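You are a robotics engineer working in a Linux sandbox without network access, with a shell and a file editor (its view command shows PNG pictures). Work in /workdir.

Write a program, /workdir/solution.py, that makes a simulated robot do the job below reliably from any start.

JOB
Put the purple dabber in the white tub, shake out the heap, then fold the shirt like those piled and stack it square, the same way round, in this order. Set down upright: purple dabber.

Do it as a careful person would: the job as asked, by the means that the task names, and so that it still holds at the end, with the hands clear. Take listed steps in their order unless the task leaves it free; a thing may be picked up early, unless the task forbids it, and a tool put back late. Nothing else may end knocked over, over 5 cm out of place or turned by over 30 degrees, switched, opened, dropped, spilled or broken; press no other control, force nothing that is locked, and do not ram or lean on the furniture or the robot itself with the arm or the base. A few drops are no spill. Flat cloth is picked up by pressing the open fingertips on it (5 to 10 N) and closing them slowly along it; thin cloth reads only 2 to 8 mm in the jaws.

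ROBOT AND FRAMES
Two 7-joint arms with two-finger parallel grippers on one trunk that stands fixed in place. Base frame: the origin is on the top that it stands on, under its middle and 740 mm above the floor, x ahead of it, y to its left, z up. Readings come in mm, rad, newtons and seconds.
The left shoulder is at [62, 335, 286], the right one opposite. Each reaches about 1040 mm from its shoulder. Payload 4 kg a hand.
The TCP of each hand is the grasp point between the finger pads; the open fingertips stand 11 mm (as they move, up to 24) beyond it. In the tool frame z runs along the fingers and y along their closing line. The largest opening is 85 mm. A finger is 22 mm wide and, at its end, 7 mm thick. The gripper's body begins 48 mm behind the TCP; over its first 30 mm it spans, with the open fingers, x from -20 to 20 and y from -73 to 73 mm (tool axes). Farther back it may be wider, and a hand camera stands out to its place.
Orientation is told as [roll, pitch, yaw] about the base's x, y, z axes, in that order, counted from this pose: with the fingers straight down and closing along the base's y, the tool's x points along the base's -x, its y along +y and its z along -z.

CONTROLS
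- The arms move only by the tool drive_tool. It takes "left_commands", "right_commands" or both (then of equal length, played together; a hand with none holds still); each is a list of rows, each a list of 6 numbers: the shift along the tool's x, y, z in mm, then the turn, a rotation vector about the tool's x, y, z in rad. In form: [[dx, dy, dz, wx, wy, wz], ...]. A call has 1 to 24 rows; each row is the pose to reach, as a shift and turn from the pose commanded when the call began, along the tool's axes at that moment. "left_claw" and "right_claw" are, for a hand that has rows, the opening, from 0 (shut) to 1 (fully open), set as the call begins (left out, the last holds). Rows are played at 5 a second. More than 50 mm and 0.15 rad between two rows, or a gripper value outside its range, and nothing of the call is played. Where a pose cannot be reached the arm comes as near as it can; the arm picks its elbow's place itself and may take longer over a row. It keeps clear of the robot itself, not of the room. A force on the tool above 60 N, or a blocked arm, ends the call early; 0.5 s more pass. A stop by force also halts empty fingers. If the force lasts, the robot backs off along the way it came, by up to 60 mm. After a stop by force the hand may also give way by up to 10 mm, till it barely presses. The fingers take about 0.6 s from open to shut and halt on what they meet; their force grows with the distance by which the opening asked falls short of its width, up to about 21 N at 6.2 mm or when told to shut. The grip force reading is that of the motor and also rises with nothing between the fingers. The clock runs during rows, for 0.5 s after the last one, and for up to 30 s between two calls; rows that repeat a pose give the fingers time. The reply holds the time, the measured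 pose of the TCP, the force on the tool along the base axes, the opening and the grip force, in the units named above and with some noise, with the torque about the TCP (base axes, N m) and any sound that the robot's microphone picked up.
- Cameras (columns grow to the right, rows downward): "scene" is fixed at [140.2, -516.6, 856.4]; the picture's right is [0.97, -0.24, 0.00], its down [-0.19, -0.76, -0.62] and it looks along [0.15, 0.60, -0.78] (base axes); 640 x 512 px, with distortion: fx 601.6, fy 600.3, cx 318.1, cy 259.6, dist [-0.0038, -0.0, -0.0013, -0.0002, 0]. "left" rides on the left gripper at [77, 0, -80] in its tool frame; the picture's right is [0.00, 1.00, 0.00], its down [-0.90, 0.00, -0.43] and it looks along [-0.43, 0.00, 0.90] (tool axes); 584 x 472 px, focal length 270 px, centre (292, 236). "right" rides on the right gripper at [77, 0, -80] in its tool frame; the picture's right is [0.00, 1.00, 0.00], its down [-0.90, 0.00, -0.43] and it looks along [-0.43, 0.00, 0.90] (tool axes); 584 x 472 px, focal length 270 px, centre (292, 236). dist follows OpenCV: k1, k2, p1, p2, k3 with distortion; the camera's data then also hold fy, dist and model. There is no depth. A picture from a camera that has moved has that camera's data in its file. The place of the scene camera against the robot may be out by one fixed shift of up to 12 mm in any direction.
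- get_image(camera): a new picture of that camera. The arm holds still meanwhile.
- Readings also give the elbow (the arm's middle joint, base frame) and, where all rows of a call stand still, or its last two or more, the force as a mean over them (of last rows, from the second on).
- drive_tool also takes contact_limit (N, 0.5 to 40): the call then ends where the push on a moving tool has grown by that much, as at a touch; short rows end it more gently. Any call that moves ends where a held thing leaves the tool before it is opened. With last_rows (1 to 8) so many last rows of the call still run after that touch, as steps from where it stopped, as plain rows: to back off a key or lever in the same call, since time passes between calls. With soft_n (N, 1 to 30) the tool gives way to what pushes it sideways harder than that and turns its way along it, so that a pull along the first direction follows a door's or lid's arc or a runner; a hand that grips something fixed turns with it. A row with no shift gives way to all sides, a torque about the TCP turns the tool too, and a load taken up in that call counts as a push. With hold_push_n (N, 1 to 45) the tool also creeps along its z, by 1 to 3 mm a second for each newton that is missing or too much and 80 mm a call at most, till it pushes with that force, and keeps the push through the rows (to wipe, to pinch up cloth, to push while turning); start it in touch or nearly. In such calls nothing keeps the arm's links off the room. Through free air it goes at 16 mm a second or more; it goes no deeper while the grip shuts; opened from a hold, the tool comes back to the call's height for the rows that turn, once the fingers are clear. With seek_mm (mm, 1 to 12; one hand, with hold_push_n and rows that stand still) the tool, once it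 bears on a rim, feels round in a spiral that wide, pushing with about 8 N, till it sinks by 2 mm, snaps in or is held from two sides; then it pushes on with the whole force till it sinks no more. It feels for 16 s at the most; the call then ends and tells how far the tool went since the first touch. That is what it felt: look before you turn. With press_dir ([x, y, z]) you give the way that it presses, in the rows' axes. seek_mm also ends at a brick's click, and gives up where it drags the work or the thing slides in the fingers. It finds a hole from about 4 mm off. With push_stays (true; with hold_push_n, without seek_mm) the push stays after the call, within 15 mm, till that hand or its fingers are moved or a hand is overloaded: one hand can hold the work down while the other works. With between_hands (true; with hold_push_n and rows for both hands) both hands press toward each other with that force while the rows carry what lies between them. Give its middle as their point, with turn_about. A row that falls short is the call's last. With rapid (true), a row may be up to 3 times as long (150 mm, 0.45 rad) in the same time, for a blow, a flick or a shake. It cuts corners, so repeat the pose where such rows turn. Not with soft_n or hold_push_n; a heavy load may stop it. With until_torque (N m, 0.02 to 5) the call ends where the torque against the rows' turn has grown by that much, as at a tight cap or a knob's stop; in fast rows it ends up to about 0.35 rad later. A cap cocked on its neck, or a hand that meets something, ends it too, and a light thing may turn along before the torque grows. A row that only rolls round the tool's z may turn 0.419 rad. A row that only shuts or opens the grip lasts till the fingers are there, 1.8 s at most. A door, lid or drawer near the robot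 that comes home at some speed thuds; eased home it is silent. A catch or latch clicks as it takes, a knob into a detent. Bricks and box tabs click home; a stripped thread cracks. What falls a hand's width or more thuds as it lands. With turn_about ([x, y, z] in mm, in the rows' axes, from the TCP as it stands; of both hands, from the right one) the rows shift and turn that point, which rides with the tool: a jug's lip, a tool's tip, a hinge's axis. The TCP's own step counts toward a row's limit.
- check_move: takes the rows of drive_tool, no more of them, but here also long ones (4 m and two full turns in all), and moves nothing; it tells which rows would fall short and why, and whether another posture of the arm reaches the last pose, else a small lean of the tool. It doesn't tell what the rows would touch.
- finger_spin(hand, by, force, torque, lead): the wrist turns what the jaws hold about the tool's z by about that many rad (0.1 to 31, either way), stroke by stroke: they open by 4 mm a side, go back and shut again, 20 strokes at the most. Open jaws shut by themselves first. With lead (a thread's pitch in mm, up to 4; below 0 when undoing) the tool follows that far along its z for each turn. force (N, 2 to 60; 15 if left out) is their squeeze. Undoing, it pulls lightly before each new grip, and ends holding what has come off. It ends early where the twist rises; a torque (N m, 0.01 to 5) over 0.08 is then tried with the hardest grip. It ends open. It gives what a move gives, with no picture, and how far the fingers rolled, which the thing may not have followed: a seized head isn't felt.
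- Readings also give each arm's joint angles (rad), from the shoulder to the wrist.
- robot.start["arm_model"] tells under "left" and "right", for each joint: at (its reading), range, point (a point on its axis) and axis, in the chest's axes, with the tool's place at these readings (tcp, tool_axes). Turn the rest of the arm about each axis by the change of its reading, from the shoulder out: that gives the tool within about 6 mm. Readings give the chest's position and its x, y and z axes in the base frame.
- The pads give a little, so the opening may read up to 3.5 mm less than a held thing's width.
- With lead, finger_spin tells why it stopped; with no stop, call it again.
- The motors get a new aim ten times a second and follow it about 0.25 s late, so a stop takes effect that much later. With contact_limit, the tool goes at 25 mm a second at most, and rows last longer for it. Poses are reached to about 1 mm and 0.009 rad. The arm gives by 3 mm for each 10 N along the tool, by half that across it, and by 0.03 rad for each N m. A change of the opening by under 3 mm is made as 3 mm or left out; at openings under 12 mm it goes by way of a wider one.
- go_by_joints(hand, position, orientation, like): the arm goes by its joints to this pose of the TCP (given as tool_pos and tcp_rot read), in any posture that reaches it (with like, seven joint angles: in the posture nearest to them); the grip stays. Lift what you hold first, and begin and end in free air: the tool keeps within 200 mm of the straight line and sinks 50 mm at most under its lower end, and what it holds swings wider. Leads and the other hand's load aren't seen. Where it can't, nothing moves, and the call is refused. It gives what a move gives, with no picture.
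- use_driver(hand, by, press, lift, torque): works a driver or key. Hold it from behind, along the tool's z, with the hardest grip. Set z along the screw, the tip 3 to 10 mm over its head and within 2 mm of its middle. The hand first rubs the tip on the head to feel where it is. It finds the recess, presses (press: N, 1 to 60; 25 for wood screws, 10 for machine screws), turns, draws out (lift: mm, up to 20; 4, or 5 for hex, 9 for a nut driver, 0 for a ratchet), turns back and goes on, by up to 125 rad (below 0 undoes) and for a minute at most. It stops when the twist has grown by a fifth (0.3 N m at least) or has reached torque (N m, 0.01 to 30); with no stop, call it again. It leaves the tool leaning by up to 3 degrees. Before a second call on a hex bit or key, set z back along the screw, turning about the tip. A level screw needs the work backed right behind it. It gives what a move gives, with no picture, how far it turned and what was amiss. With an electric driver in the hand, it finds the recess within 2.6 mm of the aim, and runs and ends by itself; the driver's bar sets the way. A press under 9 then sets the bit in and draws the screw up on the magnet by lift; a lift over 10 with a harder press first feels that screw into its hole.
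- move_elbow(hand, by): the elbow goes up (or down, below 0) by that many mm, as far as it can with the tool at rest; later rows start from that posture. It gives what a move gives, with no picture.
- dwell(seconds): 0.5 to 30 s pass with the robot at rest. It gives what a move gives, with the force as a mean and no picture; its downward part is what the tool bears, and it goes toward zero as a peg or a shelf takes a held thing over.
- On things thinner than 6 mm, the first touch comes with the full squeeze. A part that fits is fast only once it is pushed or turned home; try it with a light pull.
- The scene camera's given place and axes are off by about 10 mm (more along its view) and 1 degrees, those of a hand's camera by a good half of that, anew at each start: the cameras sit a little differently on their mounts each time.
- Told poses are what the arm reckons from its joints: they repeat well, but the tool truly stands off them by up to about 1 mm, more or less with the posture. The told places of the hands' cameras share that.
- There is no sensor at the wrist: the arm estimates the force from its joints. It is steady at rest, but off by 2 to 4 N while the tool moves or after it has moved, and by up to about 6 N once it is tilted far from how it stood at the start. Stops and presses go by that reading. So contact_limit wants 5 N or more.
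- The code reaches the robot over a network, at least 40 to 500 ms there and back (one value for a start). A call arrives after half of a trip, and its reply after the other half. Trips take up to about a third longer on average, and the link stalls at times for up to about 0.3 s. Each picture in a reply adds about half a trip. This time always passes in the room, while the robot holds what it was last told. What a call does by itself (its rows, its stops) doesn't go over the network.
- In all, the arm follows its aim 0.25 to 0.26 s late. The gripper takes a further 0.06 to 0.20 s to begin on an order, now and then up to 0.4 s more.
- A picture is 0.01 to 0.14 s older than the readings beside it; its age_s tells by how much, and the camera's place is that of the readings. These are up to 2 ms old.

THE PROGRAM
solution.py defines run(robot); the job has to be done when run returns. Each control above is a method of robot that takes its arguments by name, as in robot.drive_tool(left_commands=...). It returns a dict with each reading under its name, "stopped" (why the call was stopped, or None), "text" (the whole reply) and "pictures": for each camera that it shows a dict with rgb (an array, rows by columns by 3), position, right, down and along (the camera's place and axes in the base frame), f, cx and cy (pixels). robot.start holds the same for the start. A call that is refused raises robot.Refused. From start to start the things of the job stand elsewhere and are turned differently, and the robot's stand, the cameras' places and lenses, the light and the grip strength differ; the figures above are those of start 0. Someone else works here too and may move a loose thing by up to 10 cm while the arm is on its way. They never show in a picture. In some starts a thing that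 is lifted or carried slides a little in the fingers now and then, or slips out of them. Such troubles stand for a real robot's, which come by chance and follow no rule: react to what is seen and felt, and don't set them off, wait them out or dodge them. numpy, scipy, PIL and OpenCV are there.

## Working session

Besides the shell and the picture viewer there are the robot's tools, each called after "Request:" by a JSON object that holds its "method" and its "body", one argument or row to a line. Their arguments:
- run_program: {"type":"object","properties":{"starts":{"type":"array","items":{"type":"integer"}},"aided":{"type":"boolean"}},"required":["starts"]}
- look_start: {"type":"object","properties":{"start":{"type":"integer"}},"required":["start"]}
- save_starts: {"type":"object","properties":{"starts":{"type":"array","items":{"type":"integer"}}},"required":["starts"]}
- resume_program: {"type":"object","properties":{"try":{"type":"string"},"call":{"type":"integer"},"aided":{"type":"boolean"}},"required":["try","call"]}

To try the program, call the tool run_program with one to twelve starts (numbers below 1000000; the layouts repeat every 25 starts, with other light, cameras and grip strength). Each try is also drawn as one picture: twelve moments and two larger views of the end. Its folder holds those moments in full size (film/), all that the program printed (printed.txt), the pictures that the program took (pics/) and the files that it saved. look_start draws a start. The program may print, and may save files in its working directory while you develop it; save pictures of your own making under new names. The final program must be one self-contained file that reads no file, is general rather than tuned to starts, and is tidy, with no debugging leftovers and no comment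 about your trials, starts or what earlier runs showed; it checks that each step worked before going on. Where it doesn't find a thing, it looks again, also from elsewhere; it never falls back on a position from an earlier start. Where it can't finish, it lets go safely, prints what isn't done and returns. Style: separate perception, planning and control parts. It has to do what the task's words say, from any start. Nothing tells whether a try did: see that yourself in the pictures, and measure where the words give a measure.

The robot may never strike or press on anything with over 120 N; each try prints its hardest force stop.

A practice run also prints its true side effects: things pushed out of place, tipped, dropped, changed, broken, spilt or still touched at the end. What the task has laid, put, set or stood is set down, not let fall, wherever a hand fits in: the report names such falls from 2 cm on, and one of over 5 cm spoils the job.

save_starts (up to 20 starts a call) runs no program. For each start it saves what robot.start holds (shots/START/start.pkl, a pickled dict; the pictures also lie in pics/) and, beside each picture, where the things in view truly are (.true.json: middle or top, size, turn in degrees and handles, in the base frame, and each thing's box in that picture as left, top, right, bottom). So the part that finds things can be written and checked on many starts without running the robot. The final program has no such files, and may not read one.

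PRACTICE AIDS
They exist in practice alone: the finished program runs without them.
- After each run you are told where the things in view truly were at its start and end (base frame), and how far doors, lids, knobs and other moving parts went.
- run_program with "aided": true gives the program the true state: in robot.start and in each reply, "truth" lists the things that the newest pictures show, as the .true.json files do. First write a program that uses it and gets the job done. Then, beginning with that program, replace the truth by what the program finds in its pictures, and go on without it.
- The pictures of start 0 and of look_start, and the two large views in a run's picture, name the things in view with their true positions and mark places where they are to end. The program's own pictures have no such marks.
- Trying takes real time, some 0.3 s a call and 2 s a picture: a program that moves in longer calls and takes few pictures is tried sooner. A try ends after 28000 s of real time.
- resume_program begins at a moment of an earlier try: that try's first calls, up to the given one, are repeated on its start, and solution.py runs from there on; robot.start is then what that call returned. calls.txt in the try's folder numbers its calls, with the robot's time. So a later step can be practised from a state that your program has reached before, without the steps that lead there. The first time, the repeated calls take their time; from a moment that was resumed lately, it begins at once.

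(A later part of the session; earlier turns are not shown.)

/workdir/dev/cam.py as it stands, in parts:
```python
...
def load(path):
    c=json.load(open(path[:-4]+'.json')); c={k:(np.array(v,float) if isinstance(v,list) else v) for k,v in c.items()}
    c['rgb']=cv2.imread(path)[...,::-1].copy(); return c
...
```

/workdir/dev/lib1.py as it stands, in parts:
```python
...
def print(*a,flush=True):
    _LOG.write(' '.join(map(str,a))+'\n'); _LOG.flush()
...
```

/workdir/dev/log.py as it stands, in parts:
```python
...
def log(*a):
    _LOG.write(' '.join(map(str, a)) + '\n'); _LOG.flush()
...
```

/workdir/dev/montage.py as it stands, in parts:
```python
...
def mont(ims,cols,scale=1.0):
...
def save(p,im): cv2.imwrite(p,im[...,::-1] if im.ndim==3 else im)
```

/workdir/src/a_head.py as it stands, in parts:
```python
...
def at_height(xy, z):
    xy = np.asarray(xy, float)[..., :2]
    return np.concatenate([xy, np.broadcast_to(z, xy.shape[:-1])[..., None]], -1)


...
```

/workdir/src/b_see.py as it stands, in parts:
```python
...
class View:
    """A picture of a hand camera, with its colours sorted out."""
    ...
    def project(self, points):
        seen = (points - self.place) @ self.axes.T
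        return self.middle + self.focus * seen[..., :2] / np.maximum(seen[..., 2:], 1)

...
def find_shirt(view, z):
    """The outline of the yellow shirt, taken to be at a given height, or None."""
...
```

View /workdir/viz/t.png

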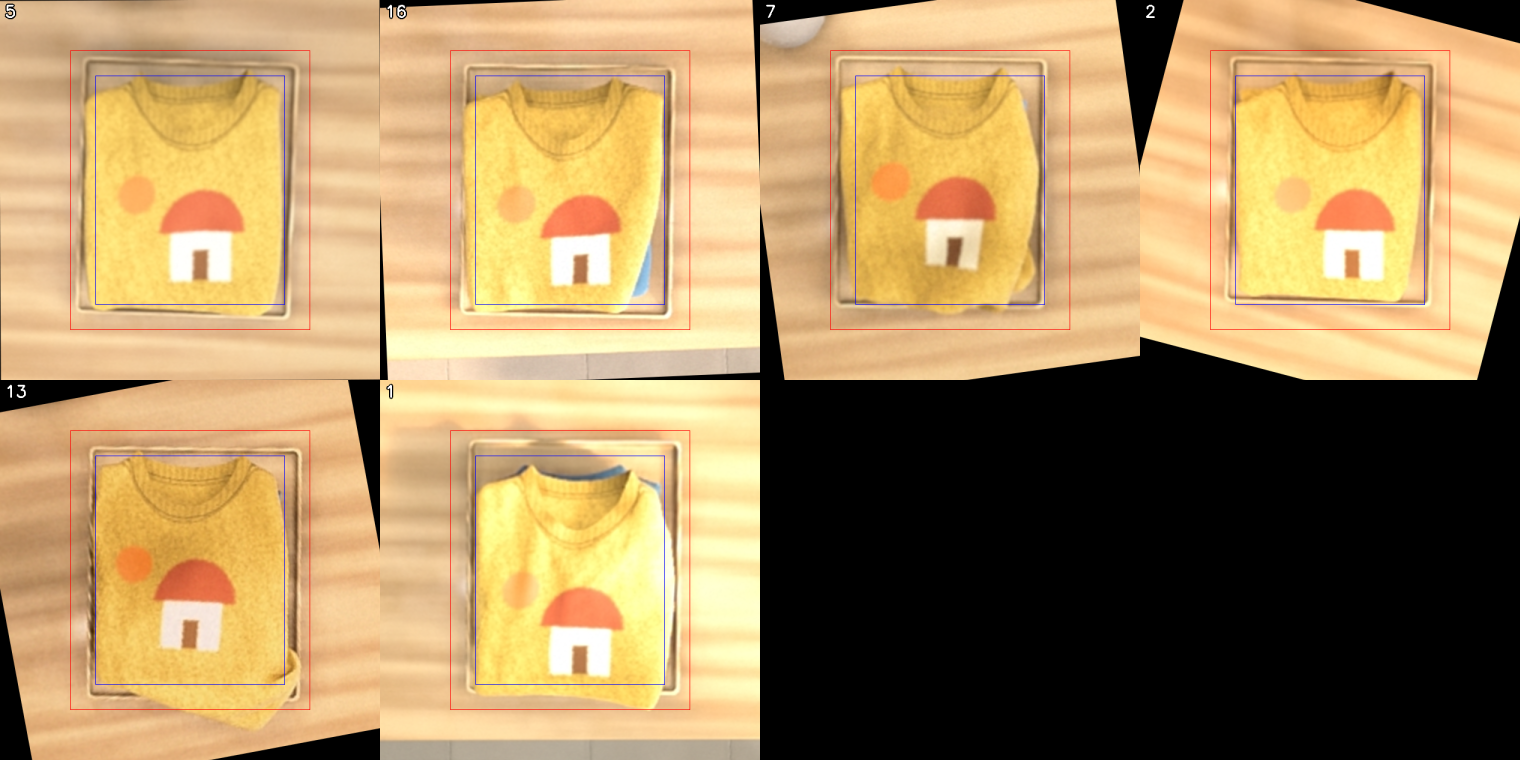

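```bash
cd /workdir/dev; cat > tr.py <<'E'
import sys,re,glob,ast,numpy as np
np.set_printoptions(precision=0,suppress=True,linewidth=220)
# truth of the shirt in each reported frame
for d in sorted(glob.glob(f'/workdir/runs/{sys.argv[1]}_start*')):
    T=None; cam=''; n=0
    for l in open(d+'/log.txt'):
        if 'get_image' in l and 'camera' in l: cam=l.split("'")[-2][0]
        if l.startswith('   truth'): T=ast.literal_eval(l[9:].strip())
        if l.startswith('frame') and T:
            x,y,h=map(float,re.search(r'\[ *([-\d.]+), *([-\d.]+)\]\), heading=(?:np.float64\()?([-\d.]+)',l).groups()); h=np.radians(h)
            A=np.array([[np.cos(h),np.sin(h)],[-np.sin(h),np.cos(h)]]); f=lambda p:np.c_[(np.atleast_2d(p)[:,:2]-[x,y])@A.T,np.atleast_2d(p)[:,2]]
            g=lambda p:' '.join('(%.0f,%.0f,%.0f)'%tuple(v) for v in f(np.array(p)))
            c=np.array(T['corners']); c=c[np.argsort(f(c)[:,0])]
            if len(sys.argv)<3 or str(n) in sys.argv[2]: print(d.split('_start')[1],cam,'corners',g(c),'hem',g(T['own_corners'][:2]),'slv',g(T['own_corners'][2:]),'neck',g(T['neck']),'top',T['top_z'],T['lies_open'])
            n+=1
E
python3 tr.py 030
```

```text
1 l corners (6,-140,5) (12,152,12) (366,-190,26) (374,167,10) hem (20,157,8) (16,-139,3) slv (321,-199,1) (311,196,1) neck (420,-14,7) top 31 0.9
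1 l corners (1,-157,6) (3,166,14) (137,198,13) (149,-195,15) hem (172,142,2) (167,-126,1) slv (95,-188,1) (108,211,1) neck (209,-10,8) top 30 0.5
1 l corners (-16,-69,79) (-4,95,68) (192,-82,52) (196,93,52) hem (193,37,47) (166,-11,47) slv (86,17,47) (118,-13,68) neck (205,-8,48) top 90 0.28
13 r corners (12,-149,2) (21,144,7) (346,-209,10) (375,178,12) hem (40,153,4) (12,-149,2) slv (326,-222,1) (322,184,1) neck (421,-15,2) top 42 0.91
13 r corners (8,-143,13) (15,173,15) (166,-182,7) (183,197,13) hem (134,166,3) (156,-129,2) slv (110,-180,1) (134,184,1) neck (230,5,2) top 31 0.52
13 l corners (-38,-81,32) (4,85,54) (218,-78,53) (223,90,61) hem (78,-73,57) (7,22,45) slv (110,19,47) (140,-21,64) neck (225,3,47) top 79 0.33
16 l corners (1,137,5) (11,-141,14) (360,-184,7) (360,182,16) hem (10,145,2) (16,-143,5) slv (303,-162,1) (305,180,1) neck (415,-7,2) top 31 0.9
16 r corners (10,-160,18) (13,163,24) (167,-182,12) (199,148,6) hem (191,150,2) (167,-129,1) slv (108,-178,1) (114,195,1) neck (221,-6,3) top 36 0.51
16 l corners (7,89,68) (8,-53,88) (212,-96,61) (214,91,58) hem (202,37,48) (196,-13,47) slv (128,36,46) (130,-27,55) neck (220,-2,49) top 98 0.28
2 l corners (9,150,10) (13,-143,6) (359,188,10) (375,-185,19) hem (18,153,5) (22,-142,2) slv (322,-163,1) (313,186,1) neck (421,-11,2) top 29 0.9
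2 r corners (11,-170,15) (13,153,23) (157,-205,19) (202,145,5) hem (193,150,3) (181,-139,2) slv (125,-171,1) (114,186,1) neck (218,-18,6) top 28 0.5
2 l corners (-0,-63,72) (4,94,50) (209,-89,56) (210,92,63) hem (210,47,47) (192,1,47) slv (110,39,47) (127,-13,65) neck (218,-13,53) top 81 0.27
5 l corners (12,-150,2) (14,149,9) (378,-176,11) (379,156,10) hem (14,149,9) (21,-142,2) slv (306,-170,5) (316,168,3) neck (421,-23,2) top 29 0.89
5 r corners (7,-161,10) (8,157,19) (142,193,10) (165,-188,11) hem (164,153,2) (167,-135,2) slv (109,-187,6) (113,192,3) neck (220,-10,2) top 34 0.5
5 l corners (-1,-76,74) (5,92,60) (203,90,66) (211,-87,65) hem (191,33,47) (181,-12,47) slv (105,42,49) (133,-6,67) neck (215,-8,49) top 92 0.28
7 r corners (24,147,2) (30,-140,11) (366,185,13) (374,-180,9) hem (33,146,1) (37,-129,1) slv (312,-170,1) (313,189,6) neck (423,-2,2) top 31 0.9
7 r corners (14,161,19) (15,-154,27) (159,-199,9) (173,182,16) hem (155,153,11) (157,-140,11) slv (108,-186,1) (122,184,5) neck (225,-12,2) top 32 0.51
7 l corners (4,83,65) (19,-87,51) (210,98,67) (236,-60,57) hem (176,33,57) (158,13,47) slv (115,25,46) (141,10,59) neck (224,-6,47) top 96 0.29
```

```bash
cd /workdir; grep -a 'pinch<stack' runs/030_start*/log.txt | grep set_jaws | cut -c1-200; grep -a 'camera_shift' runs/030_start*/log.txt | cut -c1-120; cat > dev/ov.py <<'E'
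"""ov.py RUN:START:PIC:z ... : the program's outline of the shirt drawn on its picture"""
import sys,glob,re; sys.path.insert(0,'/workdir/dev')
from cam import load; from montage import *
exec(open('/workdir/src/a_head.py').read()+open('/workdir/src/b_see.py').read())
ims=[]
for a in sys.argv[1:]:
    r,s,n,z=a.split(':'); fs=sorted(glob.glob(f'/workdir/runs/{r}_start{s}/pics/*t.png')); f=fs[int(n)] if n[0]=='-' else [x for x in fs if int(x.split('/')[-1].split('_')[0])==int(n)][0]
    v=View(load(f),np.zeros(3),[]); o=find_shirt(v,float(z)); P=v.project(at_height(o.points,float(z))); c=P.mean(0); R=max(80,int(np.ptp(P,axis=0).max()/2+20)); k=500/(2*R)
    M=np.array([[k,0,-k*(c[0]-R)],[0,k,-k*(c[1]-R)]]); im=cv2.warpAffine(v.rgb,M,(500,500),flags=cv2.INTER_CUBIC)
    for p in P[::2]: cv2.circle(im,tuple(int(round(x)) for x in M@[*p,1]),1,(0,0,255),-1)
    ims.append(lab(im,f'{s}:'+f.split('/')[-1][:-4]))
save('/workdir/viz/s.png',mont(ims,min(4,len(ims)),0.8))
E
python3 dev/ov.py 030:1:-3:8 030:5:-3:8 030:13:-2:8 030:7:-3:8 030:1:-5:3 030:5:-5:3 030:13:-4:3 030:7:-5:3
```

```text
runs/030_start1/log.txt:#83 set_jaws<pinch<stack t=196.8 (1580s cpu 30) L(236 53 28) w7.6 F(1 -1 12) e44 R(238 -106 28) w6.4 F(1 -1 17) e1  
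runs/030_start13/log.txt:#87 set_jaws<pinch<stack t=218.0 (1672s cpu 26) L(201 166 29) w3.6 F(3 -1 14) e17 R(206 11 28) w6.8 F(1 0 10) e109  
runs/030_start16/log.txt:#85 set_jaws<pinch<stack t=244.0 (1492s cpu 28) L(395 119 28) w4.4 F(2 1 10) e25 R(436 -34 29) w6.0 F(1 -2 11) e45  
runs/030_start2/log.txt:#83 set_jaws<pinch<stack t=211.8 (1578s cpu 35) L(400 119 28) w4.4 F(0 0 11) e7 R(438 -34 28) w6.4 F(-0 -1 11) e41  
runs/030_start5/log.txt:#82 set_jaws<pinch<stack t=195.5 (1510s cpu 26) L(240 47 29) w6.5 F(0 0 10) e53 R(240 -114 28) w6.5 F(1 -0 15) e5  
runs/030_start7/log.txt:#92 set_jaws<pinch<stack t=263.3 (1706s cpu 26) L(191 80 28) w6.8 F(3 -1 14) e15 R(192 -78 28) w7.2 F(-2 -1 16) e2  
runs/030_start1/log.txt:  camera_shift 0.4s -> ([ 2., -1., 6.])
runs/030_start1/log.txt:  camera_shift 0.3s -> ([-6., 4., 3.])
runs/030_start13/log.txt:  camera_shift 0.4s -> ([-4., -0., 0.])
runs/030_start13/log.txt:  camera_shift 0.3s -> ([ 0., -3., 5.])
runs/030_start16/log.txt:  camera_shift 0.3s -> ([-6., 2., -1.])
runs/030_start16/log.txt:  camera_shift 0.4s -> ([1., 2., 8.])
runs/030_start2/log.txt:  camera_shift 0.3s -> ([-0., -3., -9.])
runs/030_start2/log.txt:  camera_shift 0.3s -> ([ 3., 4., 10.])
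runs/030_start5/log.txt:  camera_shift 0.4s -> ([-3., 0., 12.])
runs/030_start5/log.txt:  camera_shift 0.4s -> ([-5., 1., -2.])
runs/030_start7/log.txt:  camera_shift 0.4s -> ([ 2., -0., 1.])
runs/030_start7/log.txt:  camera_shift 0.3s -> ([-2., 2., 1.])
```

View /workdir/viz/s.png

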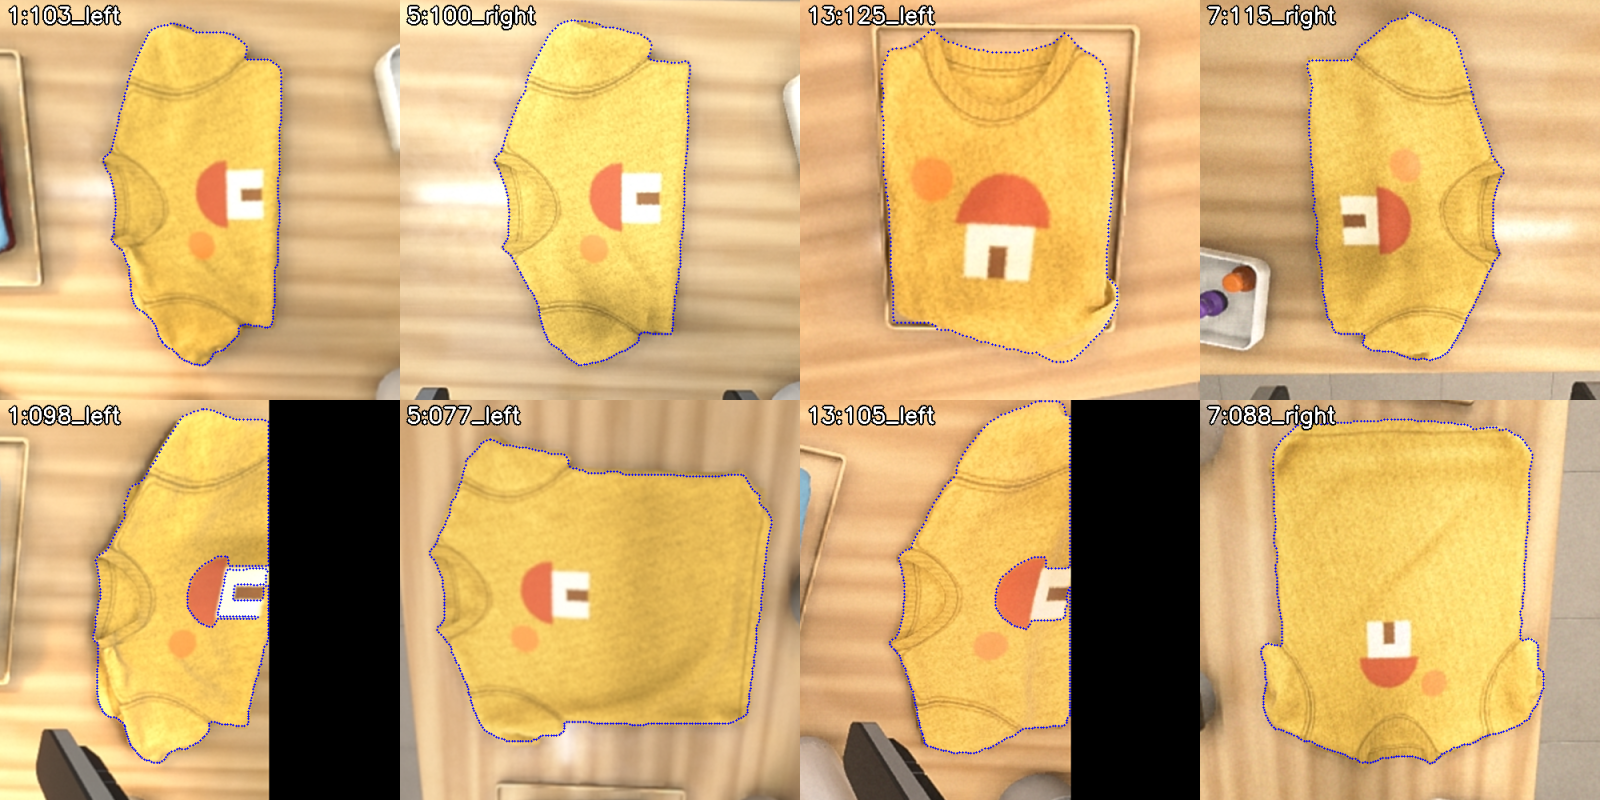

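```bash
cd /workdir; wc -l src/*.py; cat src/a_head.py
```

```text
  201 src/a_head.py
  371 src/b_see.py
  485 src/c_plan.py
  166 src/d_act.py
  259 src/e_job.py
 1482 total
"""Put the purple dabber in the tub, shake out the shirt, fold it and stack it on the pile.

The file has four parts: geometry, perception, planning and control.
Lengths are in mm, angles in degrees, and places in the base frame.
"""
import itertools
from contextlib import suppress
from dataclasses import dataclass

import cv2
import numpy as np
from scipy import linalg, ndimage, spatial, stats
from scipy.spatial.transform import Rotation

HANDS = ("left", "right")


class Unfinished(Exception):
    """A step of the job cannot be done."""


# ----------------------------------------------------------------------------
# Geometry
# ----------------------------------------------------------------------------

SHOULDER = {"left": np.array([60.0, 330.0, 286.0]), "right": np.array([60.0, -330.0, 286.0])}
UPPER_ARM, FOREARM, WRIST_TO_TCP = 420.8, 314.4, 309.5
WRIST_REACH = (268.0, 712.0)
WRIST_BEND, WRIST_ROLL = 108.0, 155.0
REAR_LIMIT = -130.0
FULL_OPENING, FINGER_WIDTH = 85.0, 22.0
CAMERA_IN_TOOL = np.array([79.0, 0.0, -79.0])
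CAMERA_AXES = np.array([[0.0, 1.0, 0.0], [-0.9018, 0.0, -0.4321], [-0.4321, 0.0, 0.9018]])
TOOL_AT_ZERO = np.diag([-1.0, 1.0, -1.0])
# Spheres (centre, radius) that cover a hand, in the tool frame, and the camera mast.
HAND_SPHERES = np.array([
    [0, 0, 5, 22], [0, 30, -50, 32], [0, -30, -50, 32], [0, 0, -100, 44], [0, 0, -150, 46], [0, 0, -205, 48],
    [0, 0, -260, 52], [0, 0, -310, 56], [80, 0, -85, 26], [58, 0, -165, 36], [-48, 0, -140, 24]], float)
MAST_SPHERES = np.array([[0, 0, 25, 52], [25, 0, 75, 32], [0, 0, 150, 30], [-25, 0, 250, 30], [-55, 0, 350, 30]], float)


def vec(*values):
    return np.array(values, float)


def unit(angle):
    return vec(np.cos(np.radians(angle)), np.sin(np.radians(angle)))


def bearing(v):
    v = np.asarray(v, float)
    return np.degrees(np.arctan2(v[..., 1], v[..., 0]))


def wrap(angle):
    return (angle + 180.0) % 360.0 - 180.0


def length(v):
    return np.linalg.norm(v, axis=-1)


def at_height(xy, z):
    xy = np.asarray(xy, float)[..., :2]
    return np.concatenate([xy, np.broadcast_to(z, xy.shape[:-1])[..., None]], -1)


def finger_reach(opening):
    """How far the fingertips stand beyond the TCP."""
    return np.sqrt(57.0 ** 2 - (0.4265 * opening) ** 2) - 33.0


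@dataclass
class Frame:
    """A place and a heading on the table; local coordinates are (along, to the left)."""
    origin: np.ndarray
    heading: float

    @property
    def axes(self):
        return np.array([unit(self.heading), unit(self.heading + 90)])

    def world(self, local):
        return self.origin + np.asarray(local, float) @ self.axes

    def local(self, xy):
        return (np.asarray(xy, float)[..., :2] - self.origin) @ self.axes.T


@dataclass
class Block:
    """A box that stands on the table; cut tells that it was seen only in part."""
    frame: Frame
    size: tuple
    top: float
    cut: bool = False

    @property
    def place(self):
        return self.frame.origin

    def distance(self, xy):
        """The distance from its outline, below zero inside."""
        out = np.abs(self.frame.local(xy)) - np.array(self.size) / 2
        return length(np.maximum(out, 0)) + np.minimum(out.max(-1), 0)


def pose(point, z, heading, lean=(0.0, 0.0)):
    """A hand pose [x, y, z, heading, lean x, lean y].

    x, y, z is the point between the ends of the shut fingers. The heading is the side
    that the camera is on; the jaws close across it. The lean is the way that the body
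    of the hand is tipped from upright, and by how much. Rows of poses may be blended.
    """
    return vec(point[0], point[1], z, heading, lean[0], lean[1])


def tool_frames(poses):
    """TCP places and tool axes of an array of poses."""
    flat = np.reshape(poses, (-1, 6))
    tip = Rotation.from_rotvec(np.radians(np.c_[-flat[:, 5], flat[:, 4], np.zeros(len(flat))]))
    turn = Rotation.from_rotvec(np.radians(flat[:, 3:4]) * vec(0, 0, 1))
    axes = (tip * turn).as_matrix() * vec(1, -1, -1)
    tcp = flat[:, :3] - axes[:, :, 2] * finger_reach(0.0)
    shape = np.shape(poses)[:-1]
    return tcp.reshape(*shape, 3), axes.reshape(*shape, 3, 3)


def pose_of(hand, tcp, axes):
    """The inverse of tool_frames, with the heading counted on from the arm's own direction."""
    up = -axes[:, 2]
    lean = unit(bearing(up)) * np.degrees(np.arccos(np.clip(up[2], -1, 1)))
    upright = Rotation.from_rotvec(np.radians([lean[1], -lean[0], 0])).apply(axes[:, 0])
    point = tcp + axes[:, 2] * finger_reach(0.0)
    arm = bearing(tcp + up * WRIST_TO_TCP - SHOULDER[hand])
    return pose(point, point[2], arm + wrap(bearing(upright) - arm), lean)


class Posture:
    """The elbow-up posture of one arm at each of an array of poses."""

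    def __init__(self, hand, poses):
        self.hand = hand
        self.tcp, self.axes = tool_frames(poses)
        self.wrist = self.tcp - self.axes[..., 2] * WRIST_TO_TCP
        reach = self.wrist - SHOULDER[hand]
        self.span, self.swing = length(reach), bearing(reach)
        span = np.clip(self.span, 120, UPPER_ARM + FOREARM - 0.01)
        self.pitch = np.arctan2(length(reach[..., :2]), reach[..., 2]) - np.arccos(
            (UPPER_ARM ** 2 + span ** 2 - FOREARM ** 2) / (2 * UPPER_ARM * span))
        self.fold = np.arccos((span ** 2 - UPPER_ARM ** 2 - FOREARM ** 2) / (2 * UPPER_ARM * FOREARM))
        out = reach[..., :2] / length(reach[..., :2])[..., None]
        self.elbow = SHOULDER[hand] + UPPER_ARM * at_height(out * np.sin(self.pitch)[..., None], np.cos(self.pitch))
        forearm = (self.wrist - self.elbow) / length(self.wrist - self.elbow)[..., None]
        self.bend = np.degrees(np.arccos(np.clip((forearm * self.axes[..., 2]).sum(-1), -1, 1)))
        self.roll = np.asarray(poses)[..., 3] - self.swing

    def rearmost_elbow(self, sag=70.0):
        """The least x that the elbow can come to when the arm lets it sink a little."""
        line = (self.wrist - SHOULDER[self.hand]) / self.span[..., None]
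        middle = SHOULDER[self.hand] + line * ((self.elbow - SHOULDER[self.hand]) * line).sum(-1, keepdims=True)
        up = self.elbow - middle
        aside = np.cross(line, up)
        limit = np.arccos(1 - sag / np.maximum(up[..., 2], sag / 2))
        angle = np.clip(np.arctan2(-aside[..., 0], -up[..., 0]), -limit, limit)
        return middle[..., 0] + up[..., 0] * np.cos(angle) + aside[..., 0] * np.sin(angle)

    def spheres(self):
        """Centres and radii of spheres that cover the arm from the upper arm on; they grow toward the elbow, which strays."""
        shoulder, parts = SHOULDER[self.hand], np.linspace(0.15, 0.85, 5)[:, None]
        hand = self.tcp[..., None, :] + np.einsum("...ij,kj->...ki", self.axes, HAND_SPHERES[:, :3])
        fore = self.wrist[..., None, :] + parts * (self.elbow - self.wrist)[..., None, :]
        upper = self.elbow[..., None, :] + np.linspace(0, 0.85, 7)[:, None] * (shoulder - self.elbow)[..., None, :]
        return np.concatenate([hand, fore, upper], -2), np.r_[HAND_SPHERES[:, 3], np.linspace(52, 75, 5), np.linspace(80, 54, 7)]

    def joints(self):
        """The seven joint angles (rad) of a single pose."""
        swing = np.radians(self.swing)
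        forearm = Rotation.from_euler("ZY", [swing, self.pitch + self.fold]).as_matrix()
        j5, j6, j7 = Rotation.from_matrix(forearm.T @ self.axes * vec(-1, -1, 1)).as_euler("ZYZ")
        side = 1 if self.hand == "left" else -1
        return [float(j) for j in (-side * swing, self.pitch, 0, self.fold, side * j5, j6, side * j7)]


def sphere_gap(a, b):
    (centres_a, radii_a), (centres_b, radii_b) = a, b
    squares = ((centres_a ** 2).sum(-1)[..., :, None] + (centres_b ** 2).sum(-1)[..., None, :]
               - 2 * centres_a @ np.swapaxes(centres_b, -1, -2))
    return (np.sqrt(np.maximum(squares, 0)) - radii_a[:, None] - radii_b).min((-1, -2))


def column(hand):
    """Spheres that cover the fixed part of an arm."""
    return at_height(np.tile(SHOULDER[hand], (6, 1)), np.linspace(30, 290, 6)), np.full(6, 52.0)


def body_gap(hand, centres, radii):
    """The room between the spheres of one arm and the camera mast, or between its hand and its own column."""
    count = len(HAND_SPHERES)
    return np.minimum(sphere_gap((centres, radii), (MAST_SPHERES[:, :3], MAST_SPHERES[:, 3])),
                      sphere_gap((centres[..., :count, :], radii[:count]), column(hand)))
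```

```bash
cd /workdir; cat src/b_see.py
```

```text
# ----------------------------------------------------------------------------
# Perception
# ----------------------------------------------------------------------------

DABBER_WIDTH, DABBER_HEIGHT = 34.0, 50.0
DABBER_PROFILE = ((11, 17), (19, 17), (24, 7.5), (35, 7.5), (39, 11.5), (49, 11.5))
TUB_SIDE, TUB_HEIGHT, TUB_FLOOR = 115.0, 40.0, 4.0
PILE_HEIGHT, PILE_ROUNDING, TRAY_BORDER = 46.0, 12.0, 28.0
HEAP_HEIGHT, HEM_WIDTH, SHIRT_LENGTH = 115.0, 312.0, 430.0
CLEAR_ROWS = 280


def disc(radius):
    return cv2.getStructuringElement(cv2.MORPH_ELLIPSE, (2 * radius + 1, 2 * radius + 1))


def closed(mask, radius):
    return cv2.morphologyEx(mask.astype(np.uint8), cv2.MORPH_CLOSE, disc(radius)) > 0


def opened(mask, radius):
    return cv2.morphologyEx(mask.astype(np.uint8), cv2.MORPH_OPEN, disc(radius)) > 0


def largest(mask):
    """The largest patch of a mask, with its holes filled."""
    labels, count = ndimage.label(mask)
    return ndimage.binary_fill_holes(labels == 1 + np.argmax(np.bincount(labels.ravel())[1:])) if count else mask


def pixels_of(mask):
    return np.argwhere(mask)[:, ::-1].astype(float)


def border_of(mask):
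    contours, _ = cv2.findContours(mask.astype(np.uint8), cv2.RETR_EXTERNAL, cv2.CHAIN_APPROX_NONE)
    return max(contours, key=len)[:, 0].astype(float)


def camera_shift(picture):
    """How far a hand camera sits off its told place, along its own axes, from the edges of the open pads."""
    light = np.log(cv2.GaussianBlur(picture["rgb"][..., 0].astype(np.float32), (0, 0), 0.7) + 20)
    x, y, z = FINGER_WIDTH / 2, FULL_OPENING / 2, finger_reach(FULL_OPENING) - 1
    edges = [((x, y + 1, z), (x, y + 6, z), (0, 0, 1)), ((x - 2, y, z), (2 - x, y, z), (0, -1, 0)),
             ((-x, y, z - 3), (-x, y, z - 30), (0, -1, 0))]
    beside = np.array([np.vstack([np.linspace(a, b, 10) + step * vec(*out) for a, b, out in edges]) for step in (0.8, -0.8)])
    beside = (np.concatenate([beside, beside * vec(1, -1, 1)], 1) - CAMERA_IN_TOOL) @ CAMERA_AXES.T
    shift = np.zeros(3)
    for step, count in ((1.5, 14), (0.3, 6)):
        shifts = shift + step * (np.indices([2 * count + 1] * 3).reshape(3, -1).T - count)
        seen = beside - shifts[:, None, None]
        pixels = vec(picture["cx"], picture["cy"]) - 0.5 + picture["f"] * seen[..., :2] / seen[..., 2:]
        values = ndimage.map_coordinates(light, [pixels[..., 1], pixels[..., 0]], order=1)
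        contrast = np.clip(values[:, 0] - values[:, 1], -0.1, 0.6).mean(1)
        shift = shifts[contrast.argmax()]
    return shift if contrast.max() > 0.25 else None


class View:
    """A picture of a hand camera, with its colours sorted out."""

    def __init__(self, picture, shift, robot_parts):
        self.rgb = np.ascontiguousarray(picture["rgb"], np.uint8)
        self.axes = np.array([picture[name] for name in ("right", "down", "along")], float)
        self.place = np.array(picture["position"], float) + shift @ self.axes
        self.focus, self.middle = picture["f"], vec(picture["cx"], picture["cy"]) - 0.5
        self.clear = self.clear_of(robot_parts)
        red, green, blue = cv2.GaussianBlur(self.rgb.astype(np.float32), (0, 0), 0.8).transpose(2, 0, 1)
        # The lack of blue sets the yellow shirt off from the wood, and the wood from what is white or grey.
        tan = (green - blue) / np.minimum(1, (green + 5) / 180)
        warm = (red > green) & (green > blue + 28) & (green > 120) & (green < 245) & (red - green < 1.1 * (green - blue))
        tans = tan[warm] if warm.any() else vec(55)
        wood = np.percentile(tans[tans < np.percentile(tans, 25) + 30], 90)
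        self.yellow = (tan > wood + 17) & (red - green < 0.75 * (green - blue)) & (green > 40) & (red > green - 8)
        self.red = (red - green > 55) & (red - green > 1.15 * (green - blue)) & (red > blue + 50)
        self.purple = (blue > green + 22) & (red > green + 8)
        self.blue = (blue > red + 22) & (green > red + 12)
        self.wood = (tan > 0.48 * wood) & (red >= green - 8)
        self.white = (tan < 0.48 * wood) & (green > 90) & ~self.blue
        self.tan = np.where(self.blue, 0.85, np.clip(tan / wood, 0, 0.85))
        self.glare = green > 246

    def clear_of(self, robot_parts):
        """The pixels in which no part of the robot stands."""
        clear = np.ones(self.rgb.shape[:2], np.uint8)
        clear[CLEAR_ROWS:] = 0
        for centres, radii in robot_parts:
            for centre, radius in zip(centres, radii):
                depth = (centre - self.place) @ self.axes[2]
                if depth > radius:
                    cv2.circle(clear, [int(v) for v in self.project(centre)], int(self.focus * radius / depth), 0, -1)
        return clear > 0

    def project(self, points):
        seen = (points - self.place) @ self.axes.T
        return self.middle + self.focus * seen[..., :2] / np.maximum(seen[..., 2:], 1)

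    def on_plane(self, pixels, z):
        """The places at a given height that these pixels show."""
        rays = at_height((pixels - self.middle) / self.focus, 1.0) @ self.axes
        return self.place[:2] + rays[..., :2] * (z - self.place[2]) / np.minimum(rays[..., 2:], -0.05)

    def sample(self, mask, places, z):
        """What a mask holds at a grid of places at a given height."""
        pixels = self.project(at_height(places, z)).astype(np.float32)
        return cv2.remap(mask.astype(np.float32), pixels[..., 0], pixels[..., 1], cv2.INTER_LINEAR)

    def near(self, block, margin, z):
        """The pixels that show the surroundings of a block."""
        places = self.on_plane(np.indices(self.clear.shape).transpose(1, 2, 0)[..., ::-1], z)
        return block.distance(places) < margin

    def cuts(self, mask):
        """Whether a patch runs out of the picture or down to the fingers."""
        return bool(mask[:2].any() or mask[CLEAR_ROWS - 2:].any() or mask[:, :2].any() or mask[:, -2:].any())


def grid(x_range, y_range, step):
    return np.stack(np.meshgrid(np.arange(*x_range, step), np.arange(*y_range, step), indexing="ij"), -1).astype(float)


def find_table(views):
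    """The table top, as far as the views show it; it ends where the colour of the wood falls off."""
    places = grid((100, 900), (-1200, 1201), 4)
    seen = sum(view.sample(view.clear, places, 0) for view in views)
    tan = sum(view.sample(view.tan * view.clear, places, 0) for view in views) / np.maximum(seen, 0.01)
    tan[seen < 0.9] = np.nan

    def end(lines, stations):
        shown = np.isfinite(lines).sum(1) > 25
        profile, stations = np.nanpercentile(lines[shown], 65, axis=1), stations[shown]
        fall = profile[:-4] - profile[4:]
        return stations[np.argmax(ndimage.uniform_filter1d(fall, 3)) + 2] if fall.max() > 0.14 else stations[-1]

    x, y = places[:, 0, 0], places[0, :, 1]
    front = end(tan[x > 350][:, abs(y) < 380], x[x > 350])
    across = tan[x < front - 10].T
    left, right = end(across[y > 300], y[y > 300]), end(across[y < -300][::-1], y[y < -300][::-1])
    return Block(Frame(vec(0, (left + right) / 2), 0), (2 * front, left - right), 0)


def find_tub(view, around=None):
    """The white square with wood round it, as a block, or None."""
    step = 4 if around is None else 2
    area = ((100, 700), (-1100, 1100)) if around is None else [(v - 200, v + 200) for v in around]
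    places = grid(*area, step)
    white = view.sample((view.white | view.red) & view.clear, places, TUB_HEIGHT)
    wood = view.sample(view.wood & ~view.red & view.clear, places, TUB_HEIGHT)
    offsets = grid(*[(-96, 97)] * 2, step)
    best = (0.42, None)
    for heading in range(0, 90, 2 * step):
        out = Block(Frame(vec(0, 0), heading), (TUB_SIDE - 20, TUB_SIDE - 20), 0).distance(offsets) - 10
        inside, rim, ring = (np.float32(part / part.sum()) for part in (out < 0, abs(out + 5) < 5, abs(out - 6) < 6))
        score = (cv2.filter2D(white - 2 * wood, -1, (inside + rim) / 2) + cv2.filter2D(wood - white, -1, ring)) / 2
        at = np.unravel_index(score.argmax(), score.shape)
        if score[at] > best[0]:
            shown = view.sample(view.clear, places[at] + offsets, TUB_HEIGHT)[out < 0].mean()
            best = (score[at], Block(Frame(places[at], heading), (TUB_SIDE, TUB_SIDE), TUB_HEIGHT, shown < 0.9))
    return best[1]


def shows_tub(view, tub):
    """Whether the tub is where it was, as far as this view shows that place."""
    places = tub.frame.world(grid(*[(-48, 49)] * 2, 4))
    seen = view.clear & ~view.purple & ~view.red
    return view.sample(view.wood & seen, places, TUB_HEIGHT).sum() < 0.12 * view.sample(seen, places, TUB_HEIGHT).sum()


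def find_in_tub(view, tub):
    """The orange dabber that is in the tub already, as a block, or None."""
    patch = largest(opened(view.red & view.near(tub, 0, 30), 1))
    if patch.sum() < 25:
        return None
    return Block(Frame(view.on_plane(pixels_of(patch).mean(0), 33), 0), (DABBER_WIDTH,) * 2, TUB_FLOOR + DABBER_HEIGHT)


@dataclass
class Dabber:
    """Where the purple dabber's middle is, and for one that lies, the direction from its foot to its knob."""
    place: np.ndarray
    lying: float = None
    cut: bool = False

    def silhouette(self, view):
        """The pixels that its purple part would fill."""
        axis = vec(0, 0, 1) if self.lying is None else at_height(unit(self.lying), 0.0)
        middle = at_height(self.place, DABBER_HEIGHT / 2 if self.lying is None else DABBER_WIDTH / 2)
        circle = unit(np.arange(0, 360, 20)).T @ linalg.null_space(axis[None]).T
        rings = [view.project(middle + axis * (z - DABBER_HEIGHT / 2) + radius * circle) for z, radius in DABBER_PROFILE]
        mask = np.zeros(view.clear.shape, np.uint8)
        for pair in zip(rings, rings[1:]):
            cv2.fillConvexPoly(mask, cv2.convexHull(np.int32(16 * np.vstack(pair))), 1, shift=4)
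        return mask > 0


def find_dabber(view):
    """The purple dabber, standing or lying as fits its patch best, or None."""
    patch = largest(opened(view.purple, 1))
    if patch.sum() < 25:
        return None
    seen = view.on_plane(pixels_of(patch).mean(0), DABBER_HEIGHT / 2)
    options = []
    for lying in (None, *range(0, 360, 10)):
        shape = Dabber(seen, lying).silhouette(view)
        if shape.any():
            dabber = Dabber(2 * seen - view.on_plane(pixels_of(shape).mean(0), DABBER_HEIGHT / 2), lying)
            shape = dabber.silhouette(view)
            options.append(((shape & patch).sum() / (shape | patch).sum() + 0.04 * (lying is None), dabber))
    return max(options, key=lambda option: option[0])[1] if options else None


def find_pile(view):
    """The top shirt of the pile, as a block that heads from its collar to its fold, or None."""
    patch = largest(opened(view.blue & view.clear, 1))
    if patch.sum() < 400:
        return None
    middle, size, heading = cv2.minAreaRect(view.on_plane(border_of(patch), PILE_HEIGHT - 4).astype(np.float32))
    frame = Frame(vec(*middle), heading + 90 * (size[1] > size[0]))
    # The print lies nearer to the fold than to the collar.
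    printed = pixels_of(patch & ~view.blue)
    if len(printed) and frame.local(view.on_plane(printed.mean(0), PILE_HEIGHT))[0] < 0:
        frame.heading += 180
    frame.heading = wrap(frame.heading)
    return Block(frame, (max(size) + PILE_ROUNDING, min(size) + PILE_ROUNDING), PILE_HEIGHT, view.cuts(patch))


@dataclass
class Corner:
    place: np.ndarray
    outward: float
    angle: float


class Outline:
    """The edge of the shirt as seen from above: points 2 mm apart, anticlockwise."""

    def __init__(self, view, patch, z):
        points = ndimage.gaussian_filter1d(view.on_plane(border_of(patch), z), 1.0, axis=0, mode="wrap")
        self.area = cv2.contourArea(points.astype(np.float32), oriented=True)
        points = points[::1 if self.area > 0 else -1]
        points = np.vstack([points, points[:1]])
        run = np.r_[0, np.cumsum(length(np.diff(points, axis=0)))]
        self.points = np.stack([np.interp(np.arange(0, run[-1], 2.0), run, v) for v in points.T], -1)
        self.area, self.cut = abs(self.area), view.cuts(patch)
        self.place = (self.points.min(0) + self.points.max(0)) / 2
        roof = largest(opened(view.red & patch, 1))
        seen = roof.sum() * ((view.place[2] - z) / view.focus) ** 2
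        self.roof = view.on_plane(pixels_of(roof).mean(0), z) if seen > 400 else None

    def corners(self, reach, bluntest):
        """The corners that point outward, judged over a given length of the edge to both sides."""
        count = int(reach / 2)
        before, after = self.points - np.roll(self.points, count, 0), np.roll(self.points, -count, 0) - self.points
        turn = wrap(bearing(after) - bearing(before))
        peaks = (turn == ndimage.maximum_filter1d(turn, 2 * count + 1, mode="wrap")) & (turn > 180 - bluntest)
        return [Corner(self.points[k], bearing(before[k]) + turn[k] / 2 - 90, 180 - turn[k])
                for k in np.flatnonzero(peaks)]

    def sides(self, frame, stations):
        """The right and the left edge, across a frame, at given distances along it."""
        along, across = frame.local(self.points).T
        near = np.abs(along - np.clip(stations, along.min(), along.max())[:, None]) < 2.5
        return np.where(near, across, np.inf).min(1), np.where(near, across, -np.inf).max(1)

    def ends(self, frame, offsets):
        """The near and the far end, along a frame, at given distances to its left."""
        return self.sides(Frame(frame.origin, frame.heading - 90), -np.asarray(offsets, float))

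    def block(self, top):
        middle, size, heading = cv2.minAreaRect(self.points.astype(np.float32))
        return Block(Frame(vec(*middle), heading), size, top)


def find_shirt(view, z):
    """The outline of the yellow shirt, taken to be at a given height, or None."""
    rough = largest(closed(opened(view.yellow, 1), 3))
    if rough.sum() < 500:
        return None
    # Colour models made from this picture settle the edge where sun or shade hides the yellow.
    away, within = ndimage.distance_transform_edt(~rough), ndimage.distance_transform_edt(rough)
    labels = np.select([within > 3, rough | (view.glare & (away < 12)), away < 25],
                       [cv2.GC_FGD, cv2.GC_PR_FGD, cv2.GC_PR_BGD], cv2.GC_BGD).astype(np.uint8)
    window = ndimage.find_objects((away < 45).astype(int))[0]
    cv2.setRNGSeed(0)
    labels[window] = cv2.grabCut(view.rgb[window].copy(), labels[window].copy(), None, np.zeros((1, 65)),
                                 np.zeros((1, 65)), 3, cv2.GC_INIT_WITH_MASK)[0]
    return Outline(view, largest(opened(labels % 2 == 1, 1)), z)


def far_corners(outline, usable):
    """The two usable corners that are farthest apart, sharp ones if there are any, the left one first."""
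    for bluntest in (122, 170):
        pairs = list(itertools.combinations(filter(usable, outline.corners(24, bluntest)), 2))
        if pairs:
            return sorted(max(pairs, key=lambda pair: length(pair[0].place - pair[1].place)), key=lambda corner: -corner.place[1])
    raise Unfinished("the shirt lies where the hands cannot pinch it")


def hem_frame(a, b):
    """The frame in the middle between two corners, in their order round the outline, heading into the shirt."""
    return Frame((a.place + b.place) / 2, bearing(b.place - a.place) + 90)


def find_hem(outline, heading=None):
    """The edge that looks most like the hem: its two corners and how badly it fits, in mm.

    The heading, if known, is the rough direction from the hem into the shirt.
    """
    edge = spatial.cKDTree(outline.points)
    best = (None, None, np.inf)
    for a, b in itertools.permutations(outline.corners(36, 140), 2):
        width, frame = length(b.place - a.place), hem_frame(a, b)
        if heading is not None and abs(wrap(frame.heading - heading)) > 45:
            continue
        shape = np.vstack([np.linspace((0, -width / 2), (0, width / 2), 12),
                           *[np.linspace((20, side), (160, side), 8) for side in (-HEM_WIDTH / 2, HEM_WIDTH / 2)]])
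        beyond = -frame.local(outline.points)[:, 0].min()
        misfit = edge.query(frame.world(shape))[0].mean() + abs(width - HEM_WIDTH + 10) / 8 + max(0, beyond - 20) / 3
        if misfit < best[2]:
            best = (a, b, misfit)
    return best


def along_the_sides(outline, frame):
    """The frame of a flat shirt: in the middle of its hem, heading along its sides."""
    for _ in range(2):
        stations = np.arange(40, 230, 10.0)
        slope, start = stats.theilslopes(np.mean(outline.sides(frame, stations), 0), stations)[:2]
        frame = Frame(frame.world((0, start)), frame.heading + np.degrees(np.arctan(slope)))
        frame.origin = frame.world((np.median(outline.ends(frame, np.arange(-70, 71, 10))[0]), 0))
    return frame


def across_the_fold(outline, frame):
    """The frame of a shirt that is folded in half: in the middle of the fold, heading square from it."""
    for _ in range(2):
        offsets = np.arange(-120, 121, 10.0)
        slope, start = stats.theilslopes(outline.ends(frame, offsets)[0], offsets)[:2]
        frame = Frame(frame.world((start, 0)), frame.heading - np.degrees(np.arctan(slope)))
        frame.origin = frame.world((0, np.median(np.mean(outline.sides(frame, np.arange(20, 130, 10.0)), 0))))
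    return frame


def collar_tips(outline, frame):
    """How far along a frame the shirt reaches."""
    return np.mean([outline.ends(frame, side * np.arange(15, 76, 5))[1].max() for side in (-1, 1)])


def lies_flat(outline, frame):
    """Whether the shirt has its full length and, at the waist, its full width."""
    right, left = outline.sides(frame, np.arange(60, 201, 20.0))
    return collar_tips(outline, frame) > SHIRT_LENGTH - 22 and np.abs(left - right - HEM_WIDTH).mean() < 20


def packet_error(outline, pile):
    """By how much the folded shirt misses what is allowed: in place, in size, or by sticking out. At most zero if neat."""
    half = np.array(pile.size) / 2
    ends = np.array(outline.ends(pile.frame, np.linspace(-0.8, 0.8, 15) * half[1]))
    sides = np.array(outline.sides(pile.frame, np.linspace(-0.8, 0.8, 15) * half[0]))
    edges = np.array([np.percentile(edge * sign, 75) for pair in (ends, sides) for edge, sign in zip(pair, (-1, 1))])
    edges = edges.reshape(2, 2)
    points = pile.frame.local(outline.points)
    sticking_out = np.c_[-points.min(0), points.max(0)] - edges
    return max(np.abs(edges - half[:, None]).max() - 20, np.abs(edges.sum(1) - pile.size).max() - 22, sticking_out.max() - 15)


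def shoulders(outline, frame):
    """The shoulders of a flat shirt as corners, the right one first."""
    return [Corner(frame.world((outline.ends(frame, [across])[1][0] - 8, across)), frame.heading, 120) for across in (-135, 135)]
```

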